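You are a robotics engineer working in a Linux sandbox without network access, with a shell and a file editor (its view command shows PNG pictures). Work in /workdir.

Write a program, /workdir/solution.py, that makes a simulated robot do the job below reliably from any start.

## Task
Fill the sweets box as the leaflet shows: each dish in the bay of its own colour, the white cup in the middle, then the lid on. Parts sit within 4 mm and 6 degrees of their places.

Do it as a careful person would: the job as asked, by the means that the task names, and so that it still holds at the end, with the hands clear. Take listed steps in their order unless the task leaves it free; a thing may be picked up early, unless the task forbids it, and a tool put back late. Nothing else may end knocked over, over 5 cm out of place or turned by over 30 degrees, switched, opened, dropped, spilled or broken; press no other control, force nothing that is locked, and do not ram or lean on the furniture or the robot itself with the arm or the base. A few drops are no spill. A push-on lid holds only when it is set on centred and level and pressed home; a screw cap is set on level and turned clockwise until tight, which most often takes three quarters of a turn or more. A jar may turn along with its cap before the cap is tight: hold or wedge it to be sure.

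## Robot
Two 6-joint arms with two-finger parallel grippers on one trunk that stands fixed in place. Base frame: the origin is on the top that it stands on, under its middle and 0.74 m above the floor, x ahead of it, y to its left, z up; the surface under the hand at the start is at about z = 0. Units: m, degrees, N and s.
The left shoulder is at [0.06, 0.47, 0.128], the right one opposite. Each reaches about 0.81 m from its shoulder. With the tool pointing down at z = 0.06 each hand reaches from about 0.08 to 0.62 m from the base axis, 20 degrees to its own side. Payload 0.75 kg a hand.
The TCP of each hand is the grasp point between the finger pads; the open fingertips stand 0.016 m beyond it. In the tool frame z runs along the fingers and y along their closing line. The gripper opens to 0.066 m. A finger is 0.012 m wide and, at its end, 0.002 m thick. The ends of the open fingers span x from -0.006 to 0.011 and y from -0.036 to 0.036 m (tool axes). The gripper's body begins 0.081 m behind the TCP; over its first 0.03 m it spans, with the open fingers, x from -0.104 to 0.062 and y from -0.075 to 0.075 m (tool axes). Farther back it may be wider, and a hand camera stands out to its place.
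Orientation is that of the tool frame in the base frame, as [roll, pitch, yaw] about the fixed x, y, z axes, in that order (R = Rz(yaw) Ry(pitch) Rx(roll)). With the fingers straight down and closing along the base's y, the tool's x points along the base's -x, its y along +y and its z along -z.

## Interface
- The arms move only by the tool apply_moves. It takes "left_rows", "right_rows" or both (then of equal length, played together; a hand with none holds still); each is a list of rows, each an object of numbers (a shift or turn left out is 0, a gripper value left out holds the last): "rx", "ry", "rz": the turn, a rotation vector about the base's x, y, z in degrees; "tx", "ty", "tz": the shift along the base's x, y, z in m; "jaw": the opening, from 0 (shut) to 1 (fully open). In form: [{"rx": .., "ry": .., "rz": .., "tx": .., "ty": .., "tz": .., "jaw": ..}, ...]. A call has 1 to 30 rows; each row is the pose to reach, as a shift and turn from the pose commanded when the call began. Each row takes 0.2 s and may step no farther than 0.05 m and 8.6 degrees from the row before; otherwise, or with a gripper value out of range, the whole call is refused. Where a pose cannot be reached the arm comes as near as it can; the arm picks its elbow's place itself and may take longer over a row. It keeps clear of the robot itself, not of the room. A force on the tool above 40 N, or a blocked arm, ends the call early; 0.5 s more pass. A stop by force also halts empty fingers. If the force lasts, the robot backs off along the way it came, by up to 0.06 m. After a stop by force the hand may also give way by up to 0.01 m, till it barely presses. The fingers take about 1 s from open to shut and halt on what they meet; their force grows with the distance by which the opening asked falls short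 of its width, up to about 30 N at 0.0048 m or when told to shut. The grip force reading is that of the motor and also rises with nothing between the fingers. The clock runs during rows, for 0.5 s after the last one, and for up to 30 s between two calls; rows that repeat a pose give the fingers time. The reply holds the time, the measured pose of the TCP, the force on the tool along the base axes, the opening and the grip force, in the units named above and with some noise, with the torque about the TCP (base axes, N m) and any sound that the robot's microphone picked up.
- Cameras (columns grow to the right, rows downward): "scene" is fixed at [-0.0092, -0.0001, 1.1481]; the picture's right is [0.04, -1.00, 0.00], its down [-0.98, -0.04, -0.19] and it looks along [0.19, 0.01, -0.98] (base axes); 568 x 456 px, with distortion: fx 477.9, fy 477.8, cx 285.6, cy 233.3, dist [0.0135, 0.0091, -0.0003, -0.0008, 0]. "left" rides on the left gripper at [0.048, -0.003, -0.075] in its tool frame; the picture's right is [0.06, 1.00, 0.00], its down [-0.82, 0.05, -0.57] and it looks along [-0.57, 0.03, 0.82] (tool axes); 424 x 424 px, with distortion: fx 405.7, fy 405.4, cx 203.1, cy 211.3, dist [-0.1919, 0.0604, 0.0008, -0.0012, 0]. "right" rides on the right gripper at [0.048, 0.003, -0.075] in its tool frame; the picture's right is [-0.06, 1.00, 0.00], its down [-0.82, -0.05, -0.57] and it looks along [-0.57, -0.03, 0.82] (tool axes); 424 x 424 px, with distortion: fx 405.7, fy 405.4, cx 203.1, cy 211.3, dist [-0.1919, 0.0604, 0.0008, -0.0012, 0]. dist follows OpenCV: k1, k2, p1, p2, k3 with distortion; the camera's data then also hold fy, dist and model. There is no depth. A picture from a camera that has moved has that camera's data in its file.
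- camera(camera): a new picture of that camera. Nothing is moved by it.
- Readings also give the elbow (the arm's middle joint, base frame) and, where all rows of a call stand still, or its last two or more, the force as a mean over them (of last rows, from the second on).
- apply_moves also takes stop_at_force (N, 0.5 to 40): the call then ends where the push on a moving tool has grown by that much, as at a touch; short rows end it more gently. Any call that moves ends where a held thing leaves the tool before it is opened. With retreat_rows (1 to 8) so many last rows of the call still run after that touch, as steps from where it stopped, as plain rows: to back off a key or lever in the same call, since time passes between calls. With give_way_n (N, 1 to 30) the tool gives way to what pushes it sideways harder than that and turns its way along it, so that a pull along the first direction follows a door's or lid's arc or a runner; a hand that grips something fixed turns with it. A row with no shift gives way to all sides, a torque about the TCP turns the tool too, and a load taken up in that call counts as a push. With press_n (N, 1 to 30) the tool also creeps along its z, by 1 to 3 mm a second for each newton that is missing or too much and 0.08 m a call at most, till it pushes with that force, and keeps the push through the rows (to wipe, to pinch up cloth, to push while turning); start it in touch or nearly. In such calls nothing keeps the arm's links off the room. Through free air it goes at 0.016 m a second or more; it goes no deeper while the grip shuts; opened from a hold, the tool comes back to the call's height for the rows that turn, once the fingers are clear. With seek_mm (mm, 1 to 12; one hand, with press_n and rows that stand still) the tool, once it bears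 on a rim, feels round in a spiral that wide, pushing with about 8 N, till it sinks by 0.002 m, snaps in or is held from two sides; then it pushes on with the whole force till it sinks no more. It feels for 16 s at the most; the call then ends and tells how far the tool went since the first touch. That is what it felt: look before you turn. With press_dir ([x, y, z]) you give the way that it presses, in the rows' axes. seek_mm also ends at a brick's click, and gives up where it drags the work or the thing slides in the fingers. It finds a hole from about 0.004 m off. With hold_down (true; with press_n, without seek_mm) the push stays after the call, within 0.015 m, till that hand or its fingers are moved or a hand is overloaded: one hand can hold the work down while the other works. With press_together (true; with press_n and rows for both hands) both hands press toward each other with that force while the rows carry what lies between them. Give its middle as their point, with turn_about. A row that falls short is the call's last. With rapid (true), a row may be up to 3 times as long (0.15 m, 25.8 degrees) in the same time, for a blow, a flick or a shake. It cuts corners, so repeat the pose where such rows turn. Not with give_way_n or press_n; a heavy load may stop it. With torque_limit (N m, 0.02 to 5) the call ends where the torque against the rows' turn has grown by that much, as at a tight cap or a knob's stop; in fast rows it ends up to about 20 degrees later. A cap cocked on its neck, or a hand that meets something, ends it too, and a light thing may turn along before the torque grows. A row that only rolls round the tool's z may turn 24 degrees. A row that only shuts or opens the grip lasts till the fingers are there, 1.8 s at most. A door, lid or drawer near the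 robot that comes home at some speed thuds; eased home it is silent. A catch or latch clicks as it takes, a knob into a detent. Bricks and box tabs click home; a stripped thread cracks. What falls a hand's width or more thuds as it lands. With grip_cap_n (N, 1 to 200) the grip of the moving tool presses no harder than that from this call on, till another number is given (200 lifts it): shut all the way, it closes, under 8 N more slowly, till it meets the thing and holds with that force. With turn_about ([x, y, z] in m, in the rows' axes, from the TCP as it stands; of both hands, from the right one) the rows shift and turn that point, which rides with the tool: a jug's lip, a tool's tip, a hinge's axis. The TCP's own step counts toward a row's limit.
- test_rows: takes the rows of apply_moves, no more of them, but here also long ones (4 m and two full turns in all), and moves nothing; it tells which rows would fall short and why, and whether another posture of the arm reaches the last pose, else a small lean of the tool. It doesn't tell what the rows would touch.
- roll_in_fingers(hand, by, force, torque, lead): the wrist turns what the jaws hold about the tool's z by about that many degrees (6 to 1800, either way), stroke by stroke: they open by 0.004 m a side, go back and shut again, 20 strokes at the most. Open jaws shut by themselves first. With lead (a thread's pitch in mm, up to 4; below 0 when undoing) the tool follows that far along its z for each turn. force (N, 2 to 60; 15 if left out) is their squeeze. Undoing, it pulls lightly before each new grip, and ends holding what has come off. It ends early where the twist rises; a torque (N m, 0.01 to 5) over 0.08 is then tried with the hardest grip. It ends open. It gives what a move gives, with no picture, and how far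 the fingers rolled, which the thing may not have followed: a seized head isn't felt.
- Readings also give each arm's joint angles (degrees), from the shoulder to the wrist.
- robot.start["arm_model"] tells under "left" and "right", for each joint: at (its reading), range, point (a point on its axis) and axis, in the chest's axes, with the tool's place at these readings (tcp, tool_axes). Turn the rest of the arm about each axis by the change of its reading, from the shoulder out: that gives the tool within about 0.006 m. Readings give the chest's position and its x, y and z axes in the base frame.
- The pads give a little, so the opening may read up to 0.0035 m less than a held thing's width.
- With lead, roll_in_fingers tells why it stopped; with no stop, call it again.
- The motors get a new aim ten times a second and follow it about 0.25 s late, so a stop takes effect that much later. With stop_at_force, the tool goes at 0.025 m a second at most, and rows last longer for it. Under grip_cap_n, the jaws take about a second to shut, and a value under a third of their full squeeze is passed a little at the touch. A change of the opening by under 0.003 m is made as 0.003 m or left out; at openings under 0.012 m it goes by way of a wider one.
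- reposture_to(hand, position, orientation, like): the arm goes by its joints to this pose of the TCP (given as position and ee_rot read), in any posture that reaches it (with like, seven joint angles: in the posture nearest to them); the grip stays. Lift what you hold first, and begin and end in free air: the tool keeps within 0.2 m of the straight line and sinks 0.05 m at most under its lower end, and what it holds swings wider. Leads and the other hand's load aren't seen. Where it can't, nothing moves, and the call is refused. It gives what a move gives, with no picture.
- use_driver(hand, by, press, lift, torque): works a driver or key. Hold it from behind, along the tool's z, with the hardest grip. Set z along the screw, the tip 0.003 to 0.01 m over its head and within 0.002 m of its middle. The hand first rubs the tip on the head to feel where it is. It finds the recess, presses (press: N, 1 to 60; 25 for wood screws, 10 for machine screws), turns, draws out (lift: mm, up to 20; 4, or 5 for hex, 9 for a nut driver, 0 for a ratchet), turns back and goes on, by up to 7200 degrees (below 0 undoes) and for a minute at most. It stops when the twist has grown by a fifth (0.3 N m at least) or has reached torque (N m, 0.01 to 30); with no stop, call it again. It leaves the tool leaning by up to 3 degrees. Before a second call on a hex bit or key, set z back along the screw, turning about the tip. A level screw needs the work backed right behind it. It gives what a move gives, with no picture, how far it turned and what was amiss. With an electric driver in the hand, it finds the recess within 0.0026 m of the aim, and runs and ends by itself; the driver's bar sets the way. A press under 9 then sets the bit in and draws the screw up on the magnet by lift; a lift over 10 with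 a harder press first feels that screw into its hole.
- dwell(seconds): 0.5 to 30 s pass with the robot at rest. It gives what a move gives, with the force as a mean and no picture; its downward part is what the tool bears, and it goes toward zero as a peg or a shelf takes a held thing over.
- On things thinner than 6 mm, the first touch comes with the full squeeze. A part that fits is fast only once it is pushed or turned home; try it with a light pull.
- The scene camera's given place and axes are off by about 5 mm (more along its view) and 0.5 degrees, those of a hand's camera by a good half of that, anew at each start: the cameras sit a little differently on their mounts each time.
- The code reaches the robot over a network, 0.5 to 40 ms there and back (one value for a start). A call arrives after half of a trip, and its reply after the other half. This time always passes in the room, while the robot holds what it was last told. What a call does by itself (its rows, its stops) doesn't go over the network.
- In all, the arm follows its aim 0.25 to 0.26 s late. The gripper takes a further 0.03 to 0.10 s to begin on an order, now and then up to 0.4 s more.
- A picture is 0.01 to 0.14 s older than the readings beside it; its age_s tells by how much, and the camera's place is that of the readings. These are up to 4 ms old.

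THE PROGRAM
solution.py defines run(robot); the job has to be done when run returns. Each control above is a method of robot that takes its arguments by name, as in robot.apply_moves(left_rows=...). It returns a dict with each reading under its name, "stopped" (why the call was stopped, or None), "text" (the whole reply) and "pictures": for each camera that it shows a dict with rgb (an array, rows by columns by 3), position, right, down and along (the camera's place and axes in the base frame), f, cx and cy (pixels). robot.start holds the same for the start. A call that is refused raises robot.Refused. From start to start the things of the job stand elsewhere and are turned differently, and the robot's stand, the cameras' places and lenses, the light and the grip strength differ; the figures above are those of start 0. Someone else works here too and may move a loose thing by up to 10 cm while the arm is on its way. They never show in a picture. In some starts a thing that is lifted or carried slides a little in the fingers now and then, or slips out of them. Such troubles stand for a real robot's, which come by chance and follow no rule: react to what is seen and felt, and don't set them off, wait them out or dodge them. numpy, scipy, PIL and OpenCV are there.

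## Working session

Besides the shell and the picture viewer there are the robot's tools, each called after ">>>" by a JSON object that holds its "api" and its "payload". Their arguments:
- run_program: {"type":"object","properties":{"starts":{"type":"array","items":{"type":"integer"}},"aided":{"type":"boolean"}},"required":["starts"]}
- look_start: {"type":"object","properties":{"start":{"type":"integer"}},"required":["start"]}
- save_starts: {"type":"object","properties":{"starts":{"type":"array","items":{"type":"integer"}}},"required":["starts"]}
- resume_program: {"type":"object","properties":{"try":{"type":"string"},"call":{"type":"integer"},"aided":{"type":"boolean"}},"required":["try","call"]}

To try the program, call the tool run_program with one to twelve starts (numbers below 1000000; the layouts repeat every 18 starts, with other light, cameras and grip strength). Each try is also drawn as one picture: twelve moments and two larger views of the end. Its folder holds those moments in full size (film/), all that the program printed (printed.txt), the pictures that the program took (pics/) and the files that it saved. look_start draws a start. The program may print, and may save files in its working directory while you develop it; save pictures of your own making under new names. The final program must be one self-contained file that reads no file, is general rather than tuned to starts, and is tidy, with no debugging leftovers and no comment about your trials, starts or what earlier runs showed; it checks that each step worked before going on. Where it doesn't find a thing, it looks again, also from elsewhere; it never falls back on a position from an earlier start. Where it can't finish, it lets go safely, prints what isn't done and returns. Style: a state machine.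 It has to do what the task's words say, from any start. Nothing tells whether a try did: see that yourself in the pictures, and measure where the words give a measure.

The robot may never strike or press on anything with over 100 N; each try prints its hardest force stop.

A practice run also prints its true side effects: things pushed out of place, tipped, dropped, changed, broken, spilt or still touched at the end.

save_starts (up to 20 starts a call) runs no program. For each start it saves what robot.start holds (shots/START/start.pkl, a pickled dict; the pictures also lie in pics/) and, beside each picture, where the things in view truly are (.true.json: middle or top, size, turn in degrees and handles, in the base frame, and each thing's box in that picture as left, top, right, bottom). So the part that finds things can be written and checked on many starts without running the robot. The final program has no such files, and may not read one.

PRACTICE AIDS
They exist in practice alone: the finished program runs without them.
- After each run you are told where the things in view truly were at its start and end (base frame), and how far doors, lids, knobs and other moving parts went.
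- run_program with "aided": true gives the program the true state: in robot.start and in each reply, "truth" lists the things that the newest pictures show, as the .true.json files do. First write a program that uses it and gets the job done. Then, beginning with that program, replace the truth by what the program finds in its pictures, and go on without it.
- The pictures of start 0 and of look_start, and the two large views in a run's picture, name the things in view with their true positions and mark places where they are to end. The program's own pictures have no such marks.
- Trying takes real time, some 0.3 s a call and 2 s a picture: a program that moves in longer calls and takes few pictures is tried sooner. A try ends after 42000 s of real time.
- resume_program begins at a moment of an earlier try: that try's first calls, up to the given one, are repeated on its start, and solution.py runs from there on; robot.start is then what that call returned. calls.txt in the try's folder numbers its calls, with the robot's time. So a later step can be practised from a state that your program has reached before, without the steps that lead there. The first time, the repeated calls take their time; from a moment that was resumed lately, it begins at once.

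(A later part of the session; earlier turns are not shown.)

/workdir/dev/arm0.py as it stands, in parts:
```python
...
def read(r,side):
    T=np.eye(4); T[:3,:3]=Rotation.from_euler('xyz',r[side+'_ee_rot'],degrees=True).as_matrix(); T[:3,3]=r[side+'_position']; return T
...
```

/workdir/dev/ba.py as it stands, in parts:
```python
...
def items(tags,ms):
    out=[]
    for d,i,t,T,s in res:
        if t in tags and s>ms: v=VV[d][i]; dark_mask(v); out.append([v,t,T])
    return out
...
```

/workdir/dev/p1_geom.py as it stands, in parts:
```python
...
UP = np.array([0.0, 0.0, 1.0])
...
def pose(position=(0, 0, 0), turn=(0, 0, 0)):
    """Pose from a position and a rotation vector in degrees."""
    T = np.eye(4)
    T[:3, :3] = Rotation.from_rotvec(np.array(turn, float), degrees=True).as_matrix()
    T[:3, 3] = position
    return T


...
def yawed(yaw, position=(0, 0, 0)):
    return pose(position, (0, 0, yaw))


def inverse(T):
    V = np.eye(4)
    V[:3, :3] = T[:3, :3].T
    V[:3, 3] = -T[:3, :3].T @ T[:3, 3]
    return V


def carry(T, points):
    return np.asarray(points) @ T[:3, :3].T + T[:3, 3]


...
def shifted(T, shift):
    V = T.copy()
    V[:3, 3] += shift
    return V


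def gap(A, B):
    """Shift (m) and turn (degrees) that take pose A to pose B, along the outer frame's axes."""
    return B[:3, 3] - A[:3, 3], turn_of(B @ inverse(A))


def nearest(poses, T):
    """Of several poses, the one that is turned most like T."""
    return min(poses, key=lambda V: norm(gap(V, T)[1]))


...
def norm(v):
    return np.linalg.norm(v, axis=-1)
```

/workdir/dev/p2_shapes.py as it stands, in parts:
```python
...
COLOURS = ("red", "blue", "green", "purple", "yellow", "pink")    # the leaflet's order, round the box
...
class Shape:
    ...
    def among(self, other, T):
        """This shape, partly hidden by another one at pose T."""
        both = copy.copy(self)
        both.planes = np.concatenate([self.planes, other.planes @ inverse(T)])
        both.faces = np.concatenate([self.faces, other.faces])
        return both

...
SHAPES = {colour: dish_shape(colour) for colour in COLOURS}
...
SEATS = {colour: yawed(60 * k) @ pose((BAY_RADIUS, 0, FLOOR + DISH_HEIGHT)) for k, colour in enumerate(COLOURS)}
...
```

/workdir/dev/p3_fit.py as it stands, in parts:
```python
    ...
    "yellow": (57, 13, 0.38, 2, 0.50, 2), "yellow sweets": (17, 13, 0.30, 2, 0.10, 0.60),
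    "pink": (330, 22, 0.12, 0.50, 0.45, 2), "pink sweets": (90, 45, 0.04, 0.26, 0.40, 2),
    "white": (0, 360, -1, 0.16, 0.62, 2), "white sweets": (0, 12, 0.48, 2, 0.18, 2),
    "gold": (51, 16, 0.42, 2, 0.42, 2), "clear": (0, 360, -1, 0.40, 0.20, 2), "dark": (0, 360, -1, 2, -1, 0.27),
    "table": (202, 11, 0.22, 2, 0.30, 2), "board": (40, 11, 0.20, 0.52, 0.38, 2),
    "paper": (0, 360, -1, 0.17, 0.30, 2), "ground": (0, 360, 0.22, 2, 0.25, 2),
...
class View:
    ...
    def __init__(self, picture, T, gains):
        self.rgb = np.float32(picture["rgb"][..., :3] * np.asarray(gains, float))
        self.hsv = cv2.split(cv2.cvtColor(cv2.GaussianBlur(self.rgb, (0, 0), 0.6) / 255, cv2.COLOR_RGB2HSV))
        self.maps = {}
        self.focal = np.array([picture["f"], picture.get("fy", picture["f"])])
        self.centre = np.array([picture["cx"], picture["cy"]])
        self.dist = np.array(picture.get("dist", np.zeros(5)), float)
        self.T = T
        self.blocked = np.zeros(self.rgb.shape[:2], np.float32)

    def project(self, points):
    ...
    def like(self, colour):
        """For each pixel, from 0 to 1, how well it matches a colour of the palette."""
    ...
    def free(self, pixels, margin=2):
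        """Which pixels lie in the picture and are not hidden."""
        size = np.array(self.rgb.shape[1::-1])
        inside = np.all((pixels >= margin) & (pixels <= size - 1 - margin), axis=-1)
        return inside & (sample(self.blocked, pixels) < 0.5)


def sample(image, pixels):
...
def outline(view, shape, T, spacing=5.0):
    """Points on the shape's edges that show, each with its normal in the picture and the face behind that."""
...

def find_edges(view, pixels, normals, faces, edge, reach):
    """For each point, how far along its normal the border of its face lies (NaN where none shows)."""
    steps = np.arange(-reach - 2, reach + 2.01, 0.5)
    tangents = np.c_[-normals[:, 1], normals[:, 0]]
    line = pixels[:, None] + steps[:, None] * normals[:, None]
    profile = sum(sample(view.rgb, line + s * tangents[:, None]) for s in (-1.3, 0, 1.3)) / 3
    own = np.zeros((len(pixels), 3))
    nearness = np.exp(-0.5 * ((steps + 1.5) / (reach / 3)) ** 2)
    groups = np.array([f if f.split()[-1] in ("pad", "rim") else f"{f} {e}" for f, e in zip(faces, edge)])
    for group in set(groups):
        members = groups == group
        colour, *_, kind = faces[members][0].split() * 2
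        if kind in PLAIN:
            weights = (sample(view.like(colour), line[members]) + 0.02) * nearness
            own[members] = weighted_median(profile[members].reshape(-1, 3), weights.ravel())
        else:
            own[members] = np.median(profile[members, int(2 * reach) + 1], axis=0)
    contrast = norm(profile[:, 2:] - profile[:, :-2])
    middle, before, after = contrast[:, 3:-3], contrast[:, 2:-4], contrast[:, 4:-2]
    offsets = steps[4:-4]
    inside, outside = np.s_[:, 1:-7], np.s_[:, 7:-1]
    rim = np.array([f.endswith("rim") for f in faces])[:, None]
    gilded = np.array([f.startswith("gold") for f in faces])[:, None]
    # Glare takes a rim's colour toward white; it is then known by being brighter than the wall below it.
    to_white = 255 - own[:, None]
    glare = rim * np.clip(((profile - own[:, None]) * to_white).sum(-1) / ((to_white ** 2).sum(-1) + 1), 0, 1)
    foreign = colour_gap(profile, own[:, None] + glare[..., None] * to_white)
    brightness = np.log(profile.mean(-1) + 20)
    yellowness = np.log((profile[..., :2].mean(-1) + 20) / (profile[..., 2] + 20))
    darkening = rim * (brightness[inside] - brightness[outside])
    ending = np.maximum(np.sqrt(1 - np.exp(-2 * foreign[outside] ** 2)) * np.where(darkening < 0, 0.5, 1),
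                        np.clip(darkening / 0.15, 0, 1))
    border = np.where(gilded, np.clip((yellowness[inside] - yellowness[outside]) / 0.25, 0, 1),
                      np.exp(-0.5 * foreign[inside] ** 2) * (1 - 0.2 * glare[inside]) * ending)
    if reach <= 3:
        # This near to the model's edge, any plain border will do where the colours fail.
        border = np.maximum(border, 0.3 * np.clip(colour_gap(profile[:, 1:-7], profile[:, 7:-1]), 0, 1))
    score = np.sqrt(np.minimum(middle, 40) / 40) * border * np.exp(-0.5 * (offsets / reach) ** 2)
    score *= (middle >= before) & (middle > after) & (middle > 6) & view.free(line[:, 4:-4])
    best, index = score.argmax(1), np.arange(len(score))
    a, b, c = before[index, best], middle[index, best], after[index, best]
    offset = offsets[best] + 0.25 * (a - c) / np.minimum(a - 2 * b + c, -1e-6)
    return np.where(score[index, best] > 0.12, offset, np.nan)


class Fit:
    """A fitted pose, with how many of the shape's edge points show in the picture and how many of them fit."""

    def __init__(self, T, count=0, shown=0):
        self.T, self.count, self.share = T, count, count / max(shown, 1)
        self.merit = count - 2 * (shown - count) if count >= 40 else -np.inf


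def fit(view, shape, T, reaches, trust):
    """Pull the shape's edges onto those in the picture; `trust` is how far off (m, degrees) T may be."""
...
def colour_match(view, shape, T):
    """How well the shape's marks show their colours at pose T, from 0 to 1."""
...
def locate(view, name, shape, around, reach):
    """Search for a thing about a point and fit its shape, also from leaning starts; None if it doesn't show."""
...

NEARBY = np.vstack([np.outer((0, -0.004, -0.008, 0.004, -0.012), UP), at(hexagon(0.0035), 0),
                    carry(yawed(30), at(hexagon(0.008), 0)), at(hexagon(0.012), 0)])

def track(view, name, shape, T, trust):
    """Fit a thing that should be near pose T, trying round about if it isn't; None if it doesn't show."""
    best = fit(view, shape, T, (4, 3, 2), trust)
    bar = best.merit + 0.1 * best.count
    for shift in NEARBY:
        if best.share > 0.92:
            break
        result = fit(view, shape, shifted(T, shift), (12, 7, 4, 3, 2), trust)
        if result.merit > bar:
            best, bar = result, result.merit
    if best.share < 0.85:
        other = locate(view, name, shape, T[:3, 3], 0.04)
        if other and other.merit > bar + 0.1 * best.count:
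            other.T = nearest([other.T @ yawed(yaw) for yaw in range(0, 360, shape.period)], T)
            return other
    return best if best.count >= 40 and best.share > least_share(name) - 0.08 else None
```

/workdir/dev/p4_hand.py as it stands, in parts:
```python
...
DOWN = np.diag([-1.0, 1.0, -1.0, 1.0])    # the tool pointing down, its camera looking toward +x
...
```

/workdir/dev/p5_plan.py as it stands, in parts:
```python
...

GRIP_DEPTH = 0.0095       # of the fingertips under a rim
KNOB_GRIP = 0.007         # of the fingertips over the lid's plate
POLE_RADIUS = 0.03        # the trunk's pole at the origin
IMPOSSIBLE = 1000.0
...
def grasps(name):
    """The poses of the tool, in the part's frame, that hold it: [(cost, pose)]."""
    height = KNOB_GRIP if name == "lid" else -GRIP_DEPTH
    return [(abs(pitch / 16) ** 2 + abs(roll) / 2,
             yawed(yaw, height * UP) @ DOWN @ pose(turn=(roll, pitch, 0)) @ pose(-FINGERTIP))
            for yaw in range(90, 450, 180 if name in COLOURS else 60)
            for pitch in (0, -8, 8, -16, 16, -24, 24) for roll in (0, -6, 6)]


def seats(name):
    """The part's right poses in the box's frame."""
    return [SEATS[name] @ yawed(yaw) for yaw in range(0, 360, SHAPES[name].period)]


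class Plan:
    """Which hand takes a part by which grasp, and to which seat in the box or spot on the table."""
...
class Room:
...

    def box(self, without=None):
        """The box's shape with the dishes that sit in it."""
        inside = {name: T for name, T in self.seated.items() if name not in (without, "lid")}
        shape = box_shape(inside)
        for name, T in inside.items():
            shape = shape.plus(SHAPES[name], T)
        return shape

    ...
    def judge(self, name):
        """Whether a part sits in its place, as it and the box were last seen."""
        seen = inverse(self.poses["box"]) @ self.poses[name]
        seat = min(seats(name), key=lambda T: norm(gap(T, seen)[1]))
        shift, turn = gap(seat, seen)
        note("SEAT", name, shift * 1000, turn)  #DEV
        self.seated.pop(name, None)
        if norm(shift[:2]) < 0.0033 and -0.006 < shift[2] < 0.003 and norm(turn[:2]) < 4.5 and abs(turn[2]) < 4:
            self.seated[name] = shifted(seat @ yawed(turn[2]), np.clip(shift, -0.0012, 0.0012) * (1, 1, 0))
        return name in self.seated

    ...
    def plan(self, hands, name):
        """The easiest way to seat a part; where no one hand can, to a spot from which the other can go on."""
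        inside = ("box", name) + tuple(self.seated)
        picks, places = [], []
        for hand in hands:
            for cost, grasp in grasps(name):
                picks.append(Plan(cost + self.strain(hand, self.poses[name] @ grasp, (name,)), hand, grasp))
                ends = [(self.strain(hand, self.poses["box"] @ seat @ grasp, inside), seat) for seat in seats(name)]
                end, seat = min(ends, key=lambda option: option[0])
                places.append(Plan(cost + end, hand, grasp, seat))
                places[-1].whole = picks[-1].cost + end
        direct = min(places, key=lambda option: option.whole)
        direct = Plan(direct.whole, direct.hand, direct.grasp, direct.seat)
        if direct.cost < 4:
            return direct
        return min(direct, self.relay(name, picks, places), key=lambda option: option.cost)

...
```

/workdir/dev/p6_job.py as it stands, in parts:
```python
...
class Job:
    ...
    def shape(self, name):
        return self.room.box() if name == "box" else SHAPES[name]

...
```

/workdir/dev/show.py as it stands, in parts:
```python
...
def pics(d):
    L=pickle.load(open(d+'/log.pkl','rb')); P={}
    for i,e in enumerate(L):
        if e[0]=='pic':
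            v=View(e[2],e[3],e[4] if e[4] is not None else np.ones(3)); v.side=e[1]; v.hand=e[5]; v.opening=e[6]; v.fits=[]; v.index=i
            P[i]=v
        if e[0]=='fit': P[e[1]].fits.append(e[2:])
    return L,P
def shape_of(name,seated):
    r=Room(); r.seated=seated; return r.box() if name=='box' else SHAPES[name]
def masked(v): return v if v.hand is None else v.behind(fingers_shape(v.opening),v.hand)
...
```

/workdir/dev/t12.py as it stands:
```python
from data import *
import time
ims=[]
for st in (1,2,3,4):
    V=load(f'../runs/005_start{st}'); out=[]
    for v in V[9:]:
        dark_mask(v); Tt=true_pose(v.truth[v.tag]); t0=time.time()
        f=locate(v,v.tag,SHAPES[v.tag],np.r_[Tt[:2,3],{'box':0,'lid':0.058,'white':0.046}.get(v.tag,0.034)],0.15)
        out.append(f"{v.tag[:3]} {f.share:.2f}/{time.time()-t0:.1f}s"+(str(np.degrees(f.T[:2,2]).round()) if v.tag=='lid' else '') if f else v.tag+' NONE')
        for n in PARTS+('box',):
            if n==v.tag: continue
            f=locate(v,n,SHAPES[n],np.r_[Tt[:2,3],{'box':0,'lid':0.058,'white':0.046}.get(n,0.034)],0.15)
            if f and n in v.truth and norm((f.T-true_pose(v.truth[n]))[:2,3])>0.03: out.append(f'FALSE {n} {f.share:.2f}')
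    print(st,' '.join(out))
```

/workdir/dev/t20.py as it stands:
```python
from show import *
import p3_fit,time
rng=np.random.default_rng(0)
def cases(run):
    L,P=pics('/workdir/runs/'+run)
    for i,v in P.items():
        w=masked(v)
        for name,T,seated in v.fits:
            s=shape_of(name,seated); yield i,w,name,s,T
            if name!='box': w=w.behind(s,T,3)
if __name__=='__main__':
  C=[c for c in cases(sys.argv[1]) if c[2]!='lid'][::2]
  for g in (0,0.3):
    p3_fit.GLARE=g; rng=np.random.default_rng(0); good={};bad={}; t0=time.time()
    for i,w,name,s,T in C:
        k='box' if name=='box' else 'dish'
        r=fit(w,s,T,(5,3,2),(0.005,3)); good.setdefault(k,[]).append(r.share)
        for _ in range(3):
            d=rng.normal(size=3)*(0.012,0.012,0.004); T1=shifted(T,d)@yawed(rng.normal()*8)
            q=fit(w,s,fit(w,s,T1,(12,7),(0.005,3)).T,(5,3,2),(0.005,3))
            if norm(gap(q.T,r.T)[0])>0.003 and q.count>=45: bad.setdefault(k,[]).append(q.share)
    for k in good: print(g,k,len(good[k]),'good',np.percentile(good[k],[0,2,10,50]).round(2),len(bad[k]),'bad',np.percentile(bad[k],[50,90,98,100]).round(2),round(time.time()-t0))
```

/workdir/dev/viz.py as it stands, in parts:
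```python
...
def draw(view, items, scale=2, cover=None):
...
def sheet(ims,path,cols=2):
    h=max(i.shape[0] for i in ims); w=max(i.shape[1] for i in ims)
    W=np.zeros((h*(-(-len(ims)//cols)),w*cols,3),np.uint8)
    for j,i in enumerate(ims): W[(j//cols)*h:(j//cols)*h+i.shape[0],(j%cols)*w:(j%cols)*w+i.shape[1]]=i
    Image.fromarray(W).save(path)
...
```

```bash
cd /workdir/dev; python - <<'E'
s=open('p3_fit.py').read()
s=s.replace('''def find_edges(view, pixels, normals, faces, edge, reach):
    """For each point, how far along its normal the border of its face lies (NaN where none shows)."""
''','''def borders(view, pixels, normals, faces, edge, reach):
    """Along each point's normal: the offsets tried, how much each is like the border of its face, and its exact place."""
''')
a=s.index("    score = np.sqrt(np.minimum(middle, 40)"); b=s.index("class Fit:")
s=s[:a]+'''    peaks = (middle >= before) & (middle > after) & (middle > 6) & view.free(line[:, 4:-4])
    exact = offsets + 0.25 * (before - after) / np.minimum(before - 2 * middle + after, -1e-6)
    return offsets, np.sqrt(np.minimum(middle, 40) / 40) * border * peaks, exact


def find_edges(view, pixels, normals, faces, edge, reach):
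    """For each point, how far along its normal the border of its face lies (NaN where none shows)."""
    offsets, scores, exact = borders(view, pixels, normals, faces, edge, reach)
    scores = scores * np.exp(-0.5 * (offsets / reach) ** 2)
    best = np.arange(len(scores)), scores.argmax(1)
    return np.where(scores[best] > 0.12, exact[best], np.nan)


def likely_shifts(view, shape, T, keep=6, span=0.0135):
    """The shifts of pose T that bring most of the shape's edges near to borders in the picture."""
    points, normals, faces, edge = outline(view, shape, T)
    if len(points) < 12:
        return []
    points = carry(T, points)
    pixels = view.project(points)
    slopes = np.array([((view.project(points + step) - pixels) * normals).sum(1) for step in np.eye(3) / 1000]) * 1000
    scale = np.median(norm(slopes.T))
    reach = int(min(1.3 * span * scale, 70))
    offsets, scores, _ = borders(view, pixels, normals, faces, edge, reach)
    blur = np.hanning(2 * int(0.0028 * scale) + 5)[None]
    scores = np.minimum(cv2.filter2D(np.float32(scores), -1, blur), 1)
    shifts = np.array(list(itertools.product(np.linspace(-span, span, 21), repeat=3)))
    columns = np.clip(np.rint(2 * (shifts @ slopes - offsets[0])), 0, len(offsets) - 1).astype(int)
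    totals = scores[np.arange(len(points)), columns].sum(1) * (1 - 0.1 * norm(shifts) / span)
    found = []
    for _ in range(keep):
        found.append(shifts[totals.argmax()])
        totals[norm(shifts - found[-1]) < 0.0035] = 0
    return found


'''+s[b:]
a=s.index("NEARBY = "); b=s.index("def track(")
s=s[:a]+s[b:]
s=s.replace('''    for shift in NEARBY:
        if best.share > 0.92:
            break
        result = fit(view, shape, shifted(T, shift), (12, 7, 4, 3, 2), trust)
        if result.merit > bar:
            best, bar = result, result.merit
''','''    for shift in likely_shifts(view, shape, T) if best.share < 0.92 else ():
        result = fit(view, shape, shifted(T, shift), (10, 6, 4, 3, 2), trust)
        if result.merit > bar:
            best, bar = result, result.merit
        if best.share > 0.95:
            break
''')
s=s.replace("bar = best.merit + 0.1 * best.count","bar = best.merit + 0.05 * best.count")
open('p3_fit.py','w').write(s)
E
R=009_start0,009_start1,009_start2; time python bench.py $R dish 130; python bench.py $R lid 30;  python bench.py $R box 70
```

```text
161 share [0.   0.85 0.9  0.97] err [ 0.1  0.2  0.9  1.8 82.1] time [0.  0.3 0.5]
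9_start1:55ye(0.97,96,1,4) 9_start1:64re(0.96,107,3,5) 9_start1:998pi(0.00,0,99,99) 9_start1:1042pi(0.00,0,99,99) 9_start1:1074pi(0.91,123,19,5) 9_start1:1089pi(0.89,218,8,6) 9_start2:119re(0.98,313,6,0) 9_start2:261re(0.90,278,4,4)
26 share [0.84 0.85 0.91 0.98] err [0.1 0.3 0.8 2.2 4.4] time [0.  0.3 0.5]
9_start0:1156li(0.84,57,0,4) 9_start0:1164li(0.87,60,4,0) 9_start0:1353li(0.94,65,3,0)
73 share [0.   0.31 0.81 0.95] err [ 0.2  0.6  1.2  2.5 99. ] time [0.1 1.1 2.1]
9_start0:146bo(0.96,75,99,3) 9_start0:896bo(0.87,257,0,6) 9_start0:1293bo(0.00,0,99,99) 9_start1:142bo(0.99,66,99,0) 9_start2:849bo(0.00,0,99,99)
real	0m47.188s
user	1m21.644s
sys	0m2.483s
```

```bash
cd /workdir/dev; cat > t24.py <<'E'
from t20 import *
ims=[]
for run,idx in (('009_start2',119),('009_start2',261),('009_start1',1089),('009_start0',146)):
    c=[c for c in cases(run) if c[0]==idx][-1 if idx==146 else 0]; i,w,name,s,T=c; rng=np.random.default_rng(1); trust=(0.004,(0.7,0.7,1.5)) if name=='box' else (0.004,2.5)
    r0=track(w,name,s,T,trust); worst=r0; out=[]
    for _ in range(12):
        T1=shifted(r0.T,rng.normal(size=3)*0.003)@pose(turn=rng.normal(size=3)*(0.4 if name=='box' else 1.5))
        r=track(w,name,s,T1,trust)
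        if r is None: out.append('X'); continue
        d=norm(gap(r0.T,r.T)[0]); out.append(f"{d*1000:.1f}/{r.share:.2f}")
        if d>norm(gap(r0.T,worst.T)[0]): worst=r
    print(run,idx,round(r0.share,2),r0.count,' '.join(out),gap(r0.T,worst.T)[1].round(1))
    ims+=[draw(w,[(s,r0.T)],1),draw(w,[(s,worst.T)],1)]
sheet(ims,'/tmp/a.png',4)
E
python t24.py
```

```text
009_start2 119 0.98 313 0.0/0.98 0.0/0.98 0.0/0.98 0.0/0.98 6.2/0.76 5.2/0.77 0.0/0.98 0.0/0.98 0.0/0.97 0.1/0.96 1.3/0.79 0.0/0.98 [-0.9 -1.2 -0.4]
009_start2 261 0.9 278 0.3/0.88 3.7/0.89 3.7/0.89 0.0/0.90 4.1/0.85 3.7/0.91 0.1/0.91 0.0/0.89 0.3/0.87 0.4/0.91 3.6/0.90 3.7/0.91 [ 0.2 -0.7 -0.2]
009_start1 1089 0.89 218 8.0/0.88 6.4/0.89 6.4/0.89 6.3/1.00 6.4/0.89 6.5/0.88 6.4/0.89 6.3/0.89 6.3/0.89 6.5/0.89 0.1/0.89 6.3/1.00 [-4.3  1.8 -0.8]
009_start0 146 0.96 75 0.5/0.99 0.2/0.99 0.1/0.96 0.6/0.99 0.3/0.99 0.9/0.99 0.3/0.96 0.0/0.96 0.6/0.99 0.5/0.96 0.7/0.99 0.4/0.96 [0.5 0.1 0.2]
```

View /tmp/a.png

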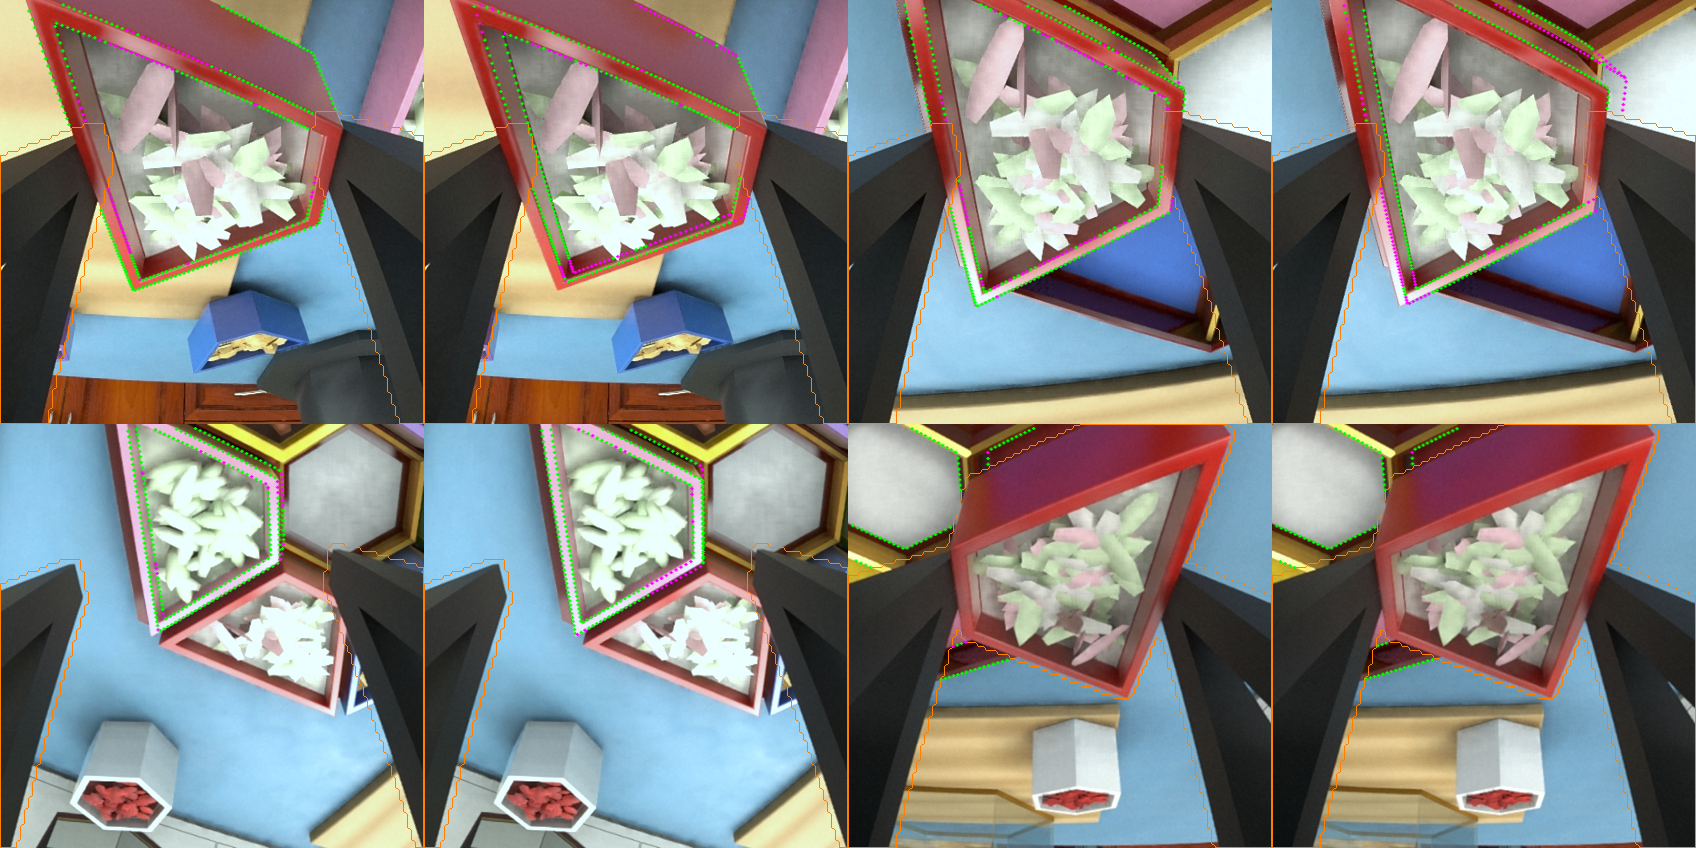

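```bash
cd /workdir/dev; python - <<'E'
s=open('p3_fit.py').read()
s=s.replace('''    own = np.zeros((len(pixels), 3))
''','''    own, coloured = np.zeros((len(pixels), 3)), np.zeros(line.shape[:2])
''')
s=s.replace('''            weights = (sample(view.like(colour), line[members]) + 0.02) * nearness
''','''            coloured[members] = sample(view.like(colour), line[members])
            weights = (coloured[members] + 0.02) * nearness
''')
s=s.replace("np.log(profile.mean(-1) + 20)","np.log(profile.max(-1) + 20)")
s=s.replace('''    peaks = (middle >=''','''    border = border * (1 - coloured[outside] * np.clip(-darkening / 0.1, 0, 1))
    peaks = (middle >=''')
open('p3_fit.py','w').write(s)
E
python t24.py; R=009_start0,009_start1,009_start2; python bench.py $R dish 130;  python bench.py $R box 70
```

```text
009_start2 119 1.0 320 0.0/0.98 0.0/0.99 0.0/0.99 0.0/0.99 3.9/0.73 0.1/0.99 0.1/0.99 0.0/0.99 0.0/0.98 0.1/0.98 0.0/0.99 0.0/0.99 [-0.1  0.1  0.1]
009_start2 261 0.96 296 0.1/0.95 0.0/0.94 0.1/0.91 0.5/0.98 0.0/0.94 0.2/0.92 0.5/0.97 0.3/0.89 0.3/0.88 0.4/0.92 0.4/0.93 0.1/0.91 [-0.7 -1.1 -0.6]
009_start1 1089 0.89 221 0.1/0.89 0.1/0.88 0.2/0.89 0.2/0.88 0.1/0.89 0.2/0.88 0.3/0.88 0.0/0.89 0.2/0.89 0.2/0.87 0.2/0.88 0.1/0.89 [-0.6 -0.1 -0.1]
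009_start0 146 0.96 75 0.5/0.99 0.2/0.99 0.1/0.96 0.6/0.99 0.3/0.99 0.9/0.99 0.3/0.96 0.0/0.96 0.6/0.99 0.5/0.96 0.7/0.99 0.4/0.96 [0.5 0.1 0.2]
161 share [0.   0.86 0.89 0.97] err [ 0.1  0.2  0.7  1.5 82.7] time [0.  0.3 0.5]
9_start1:55ye(0.97,96,1,4) 9_start1:64re(0.96,107,3,3) 9_start1:998pi(0.00,0,99,99) 9_start1:1042pi(0.00,0,99,99) 9_start1:1074pi(0.90,121,19,21)
73 share [0.   0.3  0.81 0.94] err [ 0.2  0.6  1.1  2.4 99. ] time [0.1 1.  2.2]
9_start0:146bo(0.96,75,99,3) 9_start0:896bo(0.87,257,0,6) 9_start0:1293bo(0.00,0,99,99) 9_start1:142bo(0.99,66,99,0) 9_start2:849bo(0.00,0,99,99)
```

```bash
cd /workdir/dev; cat > t25.py <<'E'
from t20 import *
for run,ids in (('009_start1',(998,1042,1074,1025)),('009_start2',(1043,1051,1060,1070,1078,1086))):
    L,P=pics('/workdir/runs/'+run)
    for i in ids:
        i=max(k for k in P if k<=i); v=P[i]; w=masked(v)
        if v.side=='scene': continue
        box=[e for e in L[:i] if e[0]=='fit' and e[2]=='box'][-1]
        S=shape_of('box',box[4]); b=track(w,'box',S,box[3],(0.006,2))
        if not b: print(run,i,'nobox'); continue
        T=b.T@SEATS['pink']; r=track(w,'pink',SHAPES['pink'].among(S,inverse(SEATS['pink'])),T,(0.003,2.5))
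        l=locate(w,'pink',SHAPES['pink'],np.r_[T[:2,3],0.036],0.16)
        px=w.project(carry(r.T,SHAPES['pink'].marks[0][1])); hsv=np.array([sample(c,px) for c in w.hsv])
        print(run,i,'box',round(b.share,2),'seat',round(r.share,2),r.count,(gap(T,r.T)[0]*1000).round(1),gap(T,r.T)[1].round(1),'loc',l and (round(l.share,2),(gap(T,l.T)[0]*1000).round()),
          'marks',[round(float(sample(w.like(c),w.project(carry(r.T,p))).mean()),2) for c,p in SHAPES['pink'].marks],'red',round(colour_match(w,SHAPES['red'],r.T),2),'hsv',np.percentile(hsv,[20,50,80],axis=1).T.round(2).tolist())
E
python t25.py
```

```text
009_start1 998 box 0.78 seat 0.99 122 [0.8 0.4 0.5] [ 0.1 -0.1 -0.2] loc None marks [0.0, 0.55] red 0.14 hsv [[233.51, 255.76, 272.26], [0.1, 0.12, 0.13], [0.99, 1.02, 1.03]]
009_start1 1042 box 0.77 seat 0.99 122 [0.8 0.5 0.5] [-0.  -0.1 -0.2] loc None marks [0.0, 0.59] red 0.14 hsv [[244.96, 269.5, 286.53], [0.11, 0.12, 0.13], [0.96, 0.99, 1.02]]
009_start1 1074 box 0.79 seat 0.99 122 [0.8 0.5 0.5] [ 0.  -0.1 -0.2] loc None marks [0.0, 0.51] red 0.14 hsv [[225.02, 251.62, 263.86], [0.1, 0.12, 0.14], [1.01, 1.02, 1.03]]
009_start1 1025 box 0.69 seat 0.99 253 [ 1.1 -0.4  0. ] [ 0.6  0.7 -0.4] loc None marks [0.0, 0.57] red 0.14 hsv [[203.59, 211.53, 258.88], [0.11, 0.11, 0.13], [1.02, 1.04, 1.04]]
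009_start2 1043 box 0.78 seat 1.0 206 [ 1.8 -0.8  0.8] [-0.1  0.7 -0.4] loc None marks [0.0, 0.65] red 0.14 hsv [[221.57, 250.24, 262.43], [0.11, 0.12, 0.13], [1.0, 1.02, 1.06]]
009_start2 1051 box 0.84 seat 0.99 140 [ 2.1 -0.4  0.2] [ 0.8  0.8 -0.1] loc None marks [0.0, 0.46] red 0.14 hsv [[209.37, 210.35, 213.12], [0.12, 0.13, 0.13], [1.06, 1.06, 1.06]]
009_start2 1060 box 0.85 seat 1.0 123 [1.9 0.  0.1] [ 0.   0.2 -0.2] loc None marks [0.0, 0.42] red 0.14 hsv [[210.26, 212.28, 217.1], [0.12, 0.13, 0.13], [1.06, 1.06, 1.06]]
009_start2 1069 box 0.88 seat 1.0 73 [ 1.8 -0.2  0.7] [-0.1  0.2 -0.1] loc None marks [0.0, 0.71] red 0.14 hsv [[227.83, 248.14, 267.24], [0.09, 0.1, 0.1], [0.21, 0.99, 1.02]]
009_start2 1078 noboxTraceback (most recent call last):
  File "/workdir/dev/t25.py", line 12, in <module>
    px=w.project(carry(r.T,SHAPES['pink'].marks[0][1])); hsv=np.array([sample(c,px) for c in w.hsv])
                       ^^^
AttributeError: 'NoneType' object has no attribute 'T'
```

```bash
cd /workdir/dev; python - <<'E'
s=open('p3_fit.py').read()
s=s.replace('''        self.rgb = np.float32(picture["rgb"][..., :3] * np.asarray(gains, float))
''','''        raw = np.float32(picture["rgb"][..., :3])
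        self.rgb = raw * (1 + np.float32(np.subtract(gains, 1)) * (1 - (raw / 255) ** 6))    # burnt-out white stays white
''')
s=s.replace('"pink": (330, 22, 0.12, 0.50, 0.45, 2)','"pink": (322, 30, 0.09, 0.50, 0.45, 2)')
s=s.replace(''' "board": (40, 11, 0.20, 0.52, 0.38, 2),''','')
open('p3_fit.py','w').write(s)

s=open('p5_plan.py').read()
s=s.replace('''GRIP_DEPTH = 0.0095       # of the fingertips under a rim
KNOB_GRIP = 0.007         # of the fingertips over the lid's plate
''','''GRIP_HEIGHTS = dict(dict.fromkeys(COLOURS, -0.013), white=-0.0115, lid=0.006)    # of the fingertips over a part's origin
''')
s=s.replace('''    height = KNOB_GRIP if name == "lid" else -GRIP_DEPTH
''','').replace("yawed(yaw, height * UP) @ DOWN @ pose(turn=(roll","yawed(yaw, GRIP_HEIGHTS[name] * UP) @ DOWN @ pose(turn=(roll")
s=s.replace("seat = min(seats(name), key=lambda T: norm(gap(T, seen)[1]))","seat = nearest(seats(name), seen)")
s=s.replace('''        if norm(shift[:2]) < 0.0033 and -0.006 < shift[2] < 0.003 and norm(turn[:2]) < 4.5 and abs(turn[2]) < 4:
            self.seated[name] = shifted(seat @ yawed(turn[2]), np.clip(shift, -0.0012, 0.0012) * (1, 1, 0))
''','''        level = -0.006 < shift[2] < 0.0035 and norm(turn[:2]) < (2.7 if name == "lid" else 5)
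        if level and norm(shift[:2]) < 0.004 and abs(turn[2]) < 5:
            self.seated[name] = shifted(seat @ yawed(turn[2]), np.clip(shift, -0.0014, 0.0014) * (1, 1, 0))
''')
s=s.replace('''    def box(self, without=None):
        """The box's shape with the dishes that sit in it."""
        inside = {name: T for name, T in self.seated.items() if name not in (without, "lid")}''','''    def box(self):
        """The box's shape with the dishes that sit in it."""
        inside = {name: T for name, T in self.seated.items() if name != "lid"}''')
s=s.replace('''                places.append(Plan(cost + end, hand, grasp, seat))
                places[-1].whole = picks[-1].cost + end
        direct = min(places, key=lambda option: option.whole)
        direct = Plan(direct.whole, direct.hand, direct.grasp, direct.seat)
''','''                places.append(Plan(cost + end, hand, grasp, seat))
                direct = min(direct, Plan(picks[-1].cost + end, hand, grasp, seat), key=lambda option: option.cost)
''').replace("picks, places = [], []","picks, places, direct = [], [], Plan(IMPOSSIBLE)")
open('p5_plan.py','w').write(s)
E
python t25.py 2>&1 | cut -c1-150 | head -8; python t12.py
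```

```text
009_start1 998 box 0.78 seat 0.99 122 [0.8 0.4 0.5] [ 0.1 -0.1 -0.2] loc (0.98, array([ 1.,  0., -0.])) marks [0.59, 0.7] red 0.14 hsv [[305.3, 309.41
009_start1 1042 box 0.77 seat 0.99 122 [0.9 0.5 0.5] [-0.1 -0.1 -0.2] loc (0.98, array([ 1.,  1., -0.])) marks [0.74, 0.75] red 0.14 hsv [[308.01, 317
009_start1 1074 box 0.78 seat 0.99 122 [0.8 0.5 0.5] [-0.  -0.1 -0.2] loc (0.97, array([ 1.,  1., -0.])) marks [0.48, 0.67] red 0.14 hsv [[304.55, 307
009_start1 1025 box 0.69 seat 0.98 251 [ 1.1 -0.4  0.1] [ 0.5  0.8 -0.4] loc (0.99, array([ 1., -0.,  0.])) marks [0.24, 0.71] red 0.14 hsv [[298.13, 
009_start2 1043 box 0.78 seat 1.0 206 [ 2.2 -0.  -0. ] [-0.1  0.4 -0.4] loc (0.95, array([ 2., -0., -0.])) marks [0.41, 0.79] red 0.14 hsv [[302.66, 3
009_start2 1051 box 0.84 seat 0.99 140 [ 2.1 -0.4  0.2] [ 0.8  0.7 -0.1] loc None marks [0.0, 0.64] red 0.14 hsv [[302.24, 311.56, 323.92], [0.0, 0.01
009_start2 1060 box 0.84 seat 1.0 123 [ 1.9 -0.   0.1] [ 0.   0.2 -0.2] loc None marks [0.01, 0.63] red 0.14 hsv [[305.48, 308.96, 314.27], [0.01, 0.0
009_start2 1069 box 0.87 seat 1.0 73 [ 1.8 -0.2  0.7] [-0.1  0.2 -0.1] loc (0.92, array([ 1., -1.,  3.])) marks [0.35, 0.88] red 0.14 hsv [[305.9, 324
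1 red 0.99/0.1s red 0.95/0.1s blu 0.99/0.1s blu 0.94/0.6s gre 0.97/0.1s gre 0.95/0.2s pur 0.99/0.1s pur 0.93/0.5s yel 1.00/0.1s yel 0.96/0.1s pin 0.99/0.1s pin 1.00/0.1s box 0.86/0.3s box 0.97/0.2s box 0.94/0.3s box 0.96/0.2s whi 0.98/0.0s whi 0.99/0.0s lid 1.00/0.1s[ 2. -3.] lid 0.89/0.7s[ 2. -3.] lid 1.00/0.1s[ 2. -3.]
2 red 0.99/0.1s red 0.97/0.1s blu 0.99/0.1s blu 0.99/0.1s gre 0.95/0.1s gre 0.97/0.1s pur 0.98/0.1s pur 0.92/0.5s yel 1.00/0.1s yel 1.00/0.1s pin 0.99/0.1s pin 1.00/0.1s box 0.91/0.3s box 0.96/0.2s box 0.92/0.3s box 0.95/0.2s whi 1.00/0.0s whi 0.99/0.0s lid 0.96/0.1s[ 2. -3.] lid 0.91/0.8s[ 2. -4.] lid 0.93/0.6s[ 2. -3.]
3 red 0.99/0.1s red 0.99/0.1s blu 0.98/0.1s blu 0.89/0.5s gre 0.98/0.1s gre 0.98/0.1s pur 0.99/0.1s pur 0.94/0.5s yel 0.99/0.1s yel 0.96/0.1s pin 0.98/0.1s pin 1.00/0.1s box 0.98/0.2s box 0.97/0.2s box 0.96/0.2s box 0.94/0.3s whi 1.00/0.0s whi 1.00/0.0s lid 0.99/0.1s[-1.  3.] lid 1.00/0.2s[-1.  4.] lid 0.99/0.1s[-2.  3.] FALSE yellow 0.92
4 red 0.98/0.2s red 0.99/0.1s blu 1.00/0.1s blu 0.99/0.1s gre 0.93/0.4s FALSE red 0.85 gre 0.96/0.1s pur 0.97/0.1s pur 0.97/0.1s yel 1.00/0.1s yel 1.00/0.1s pin 0.99/0.1s pin 1.00/0.1s box 0.96/0.2s box 0.97/0.2s box 0.94/0.3s box 0.97/0.2s whi 0.99/0.0s whi 1.00/0.0s lid 0.98/0.1s[-2. -1.] lid 1.00/0.1s[-2. -0.] lid 1.00/0.1s[-2. -0.]
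```

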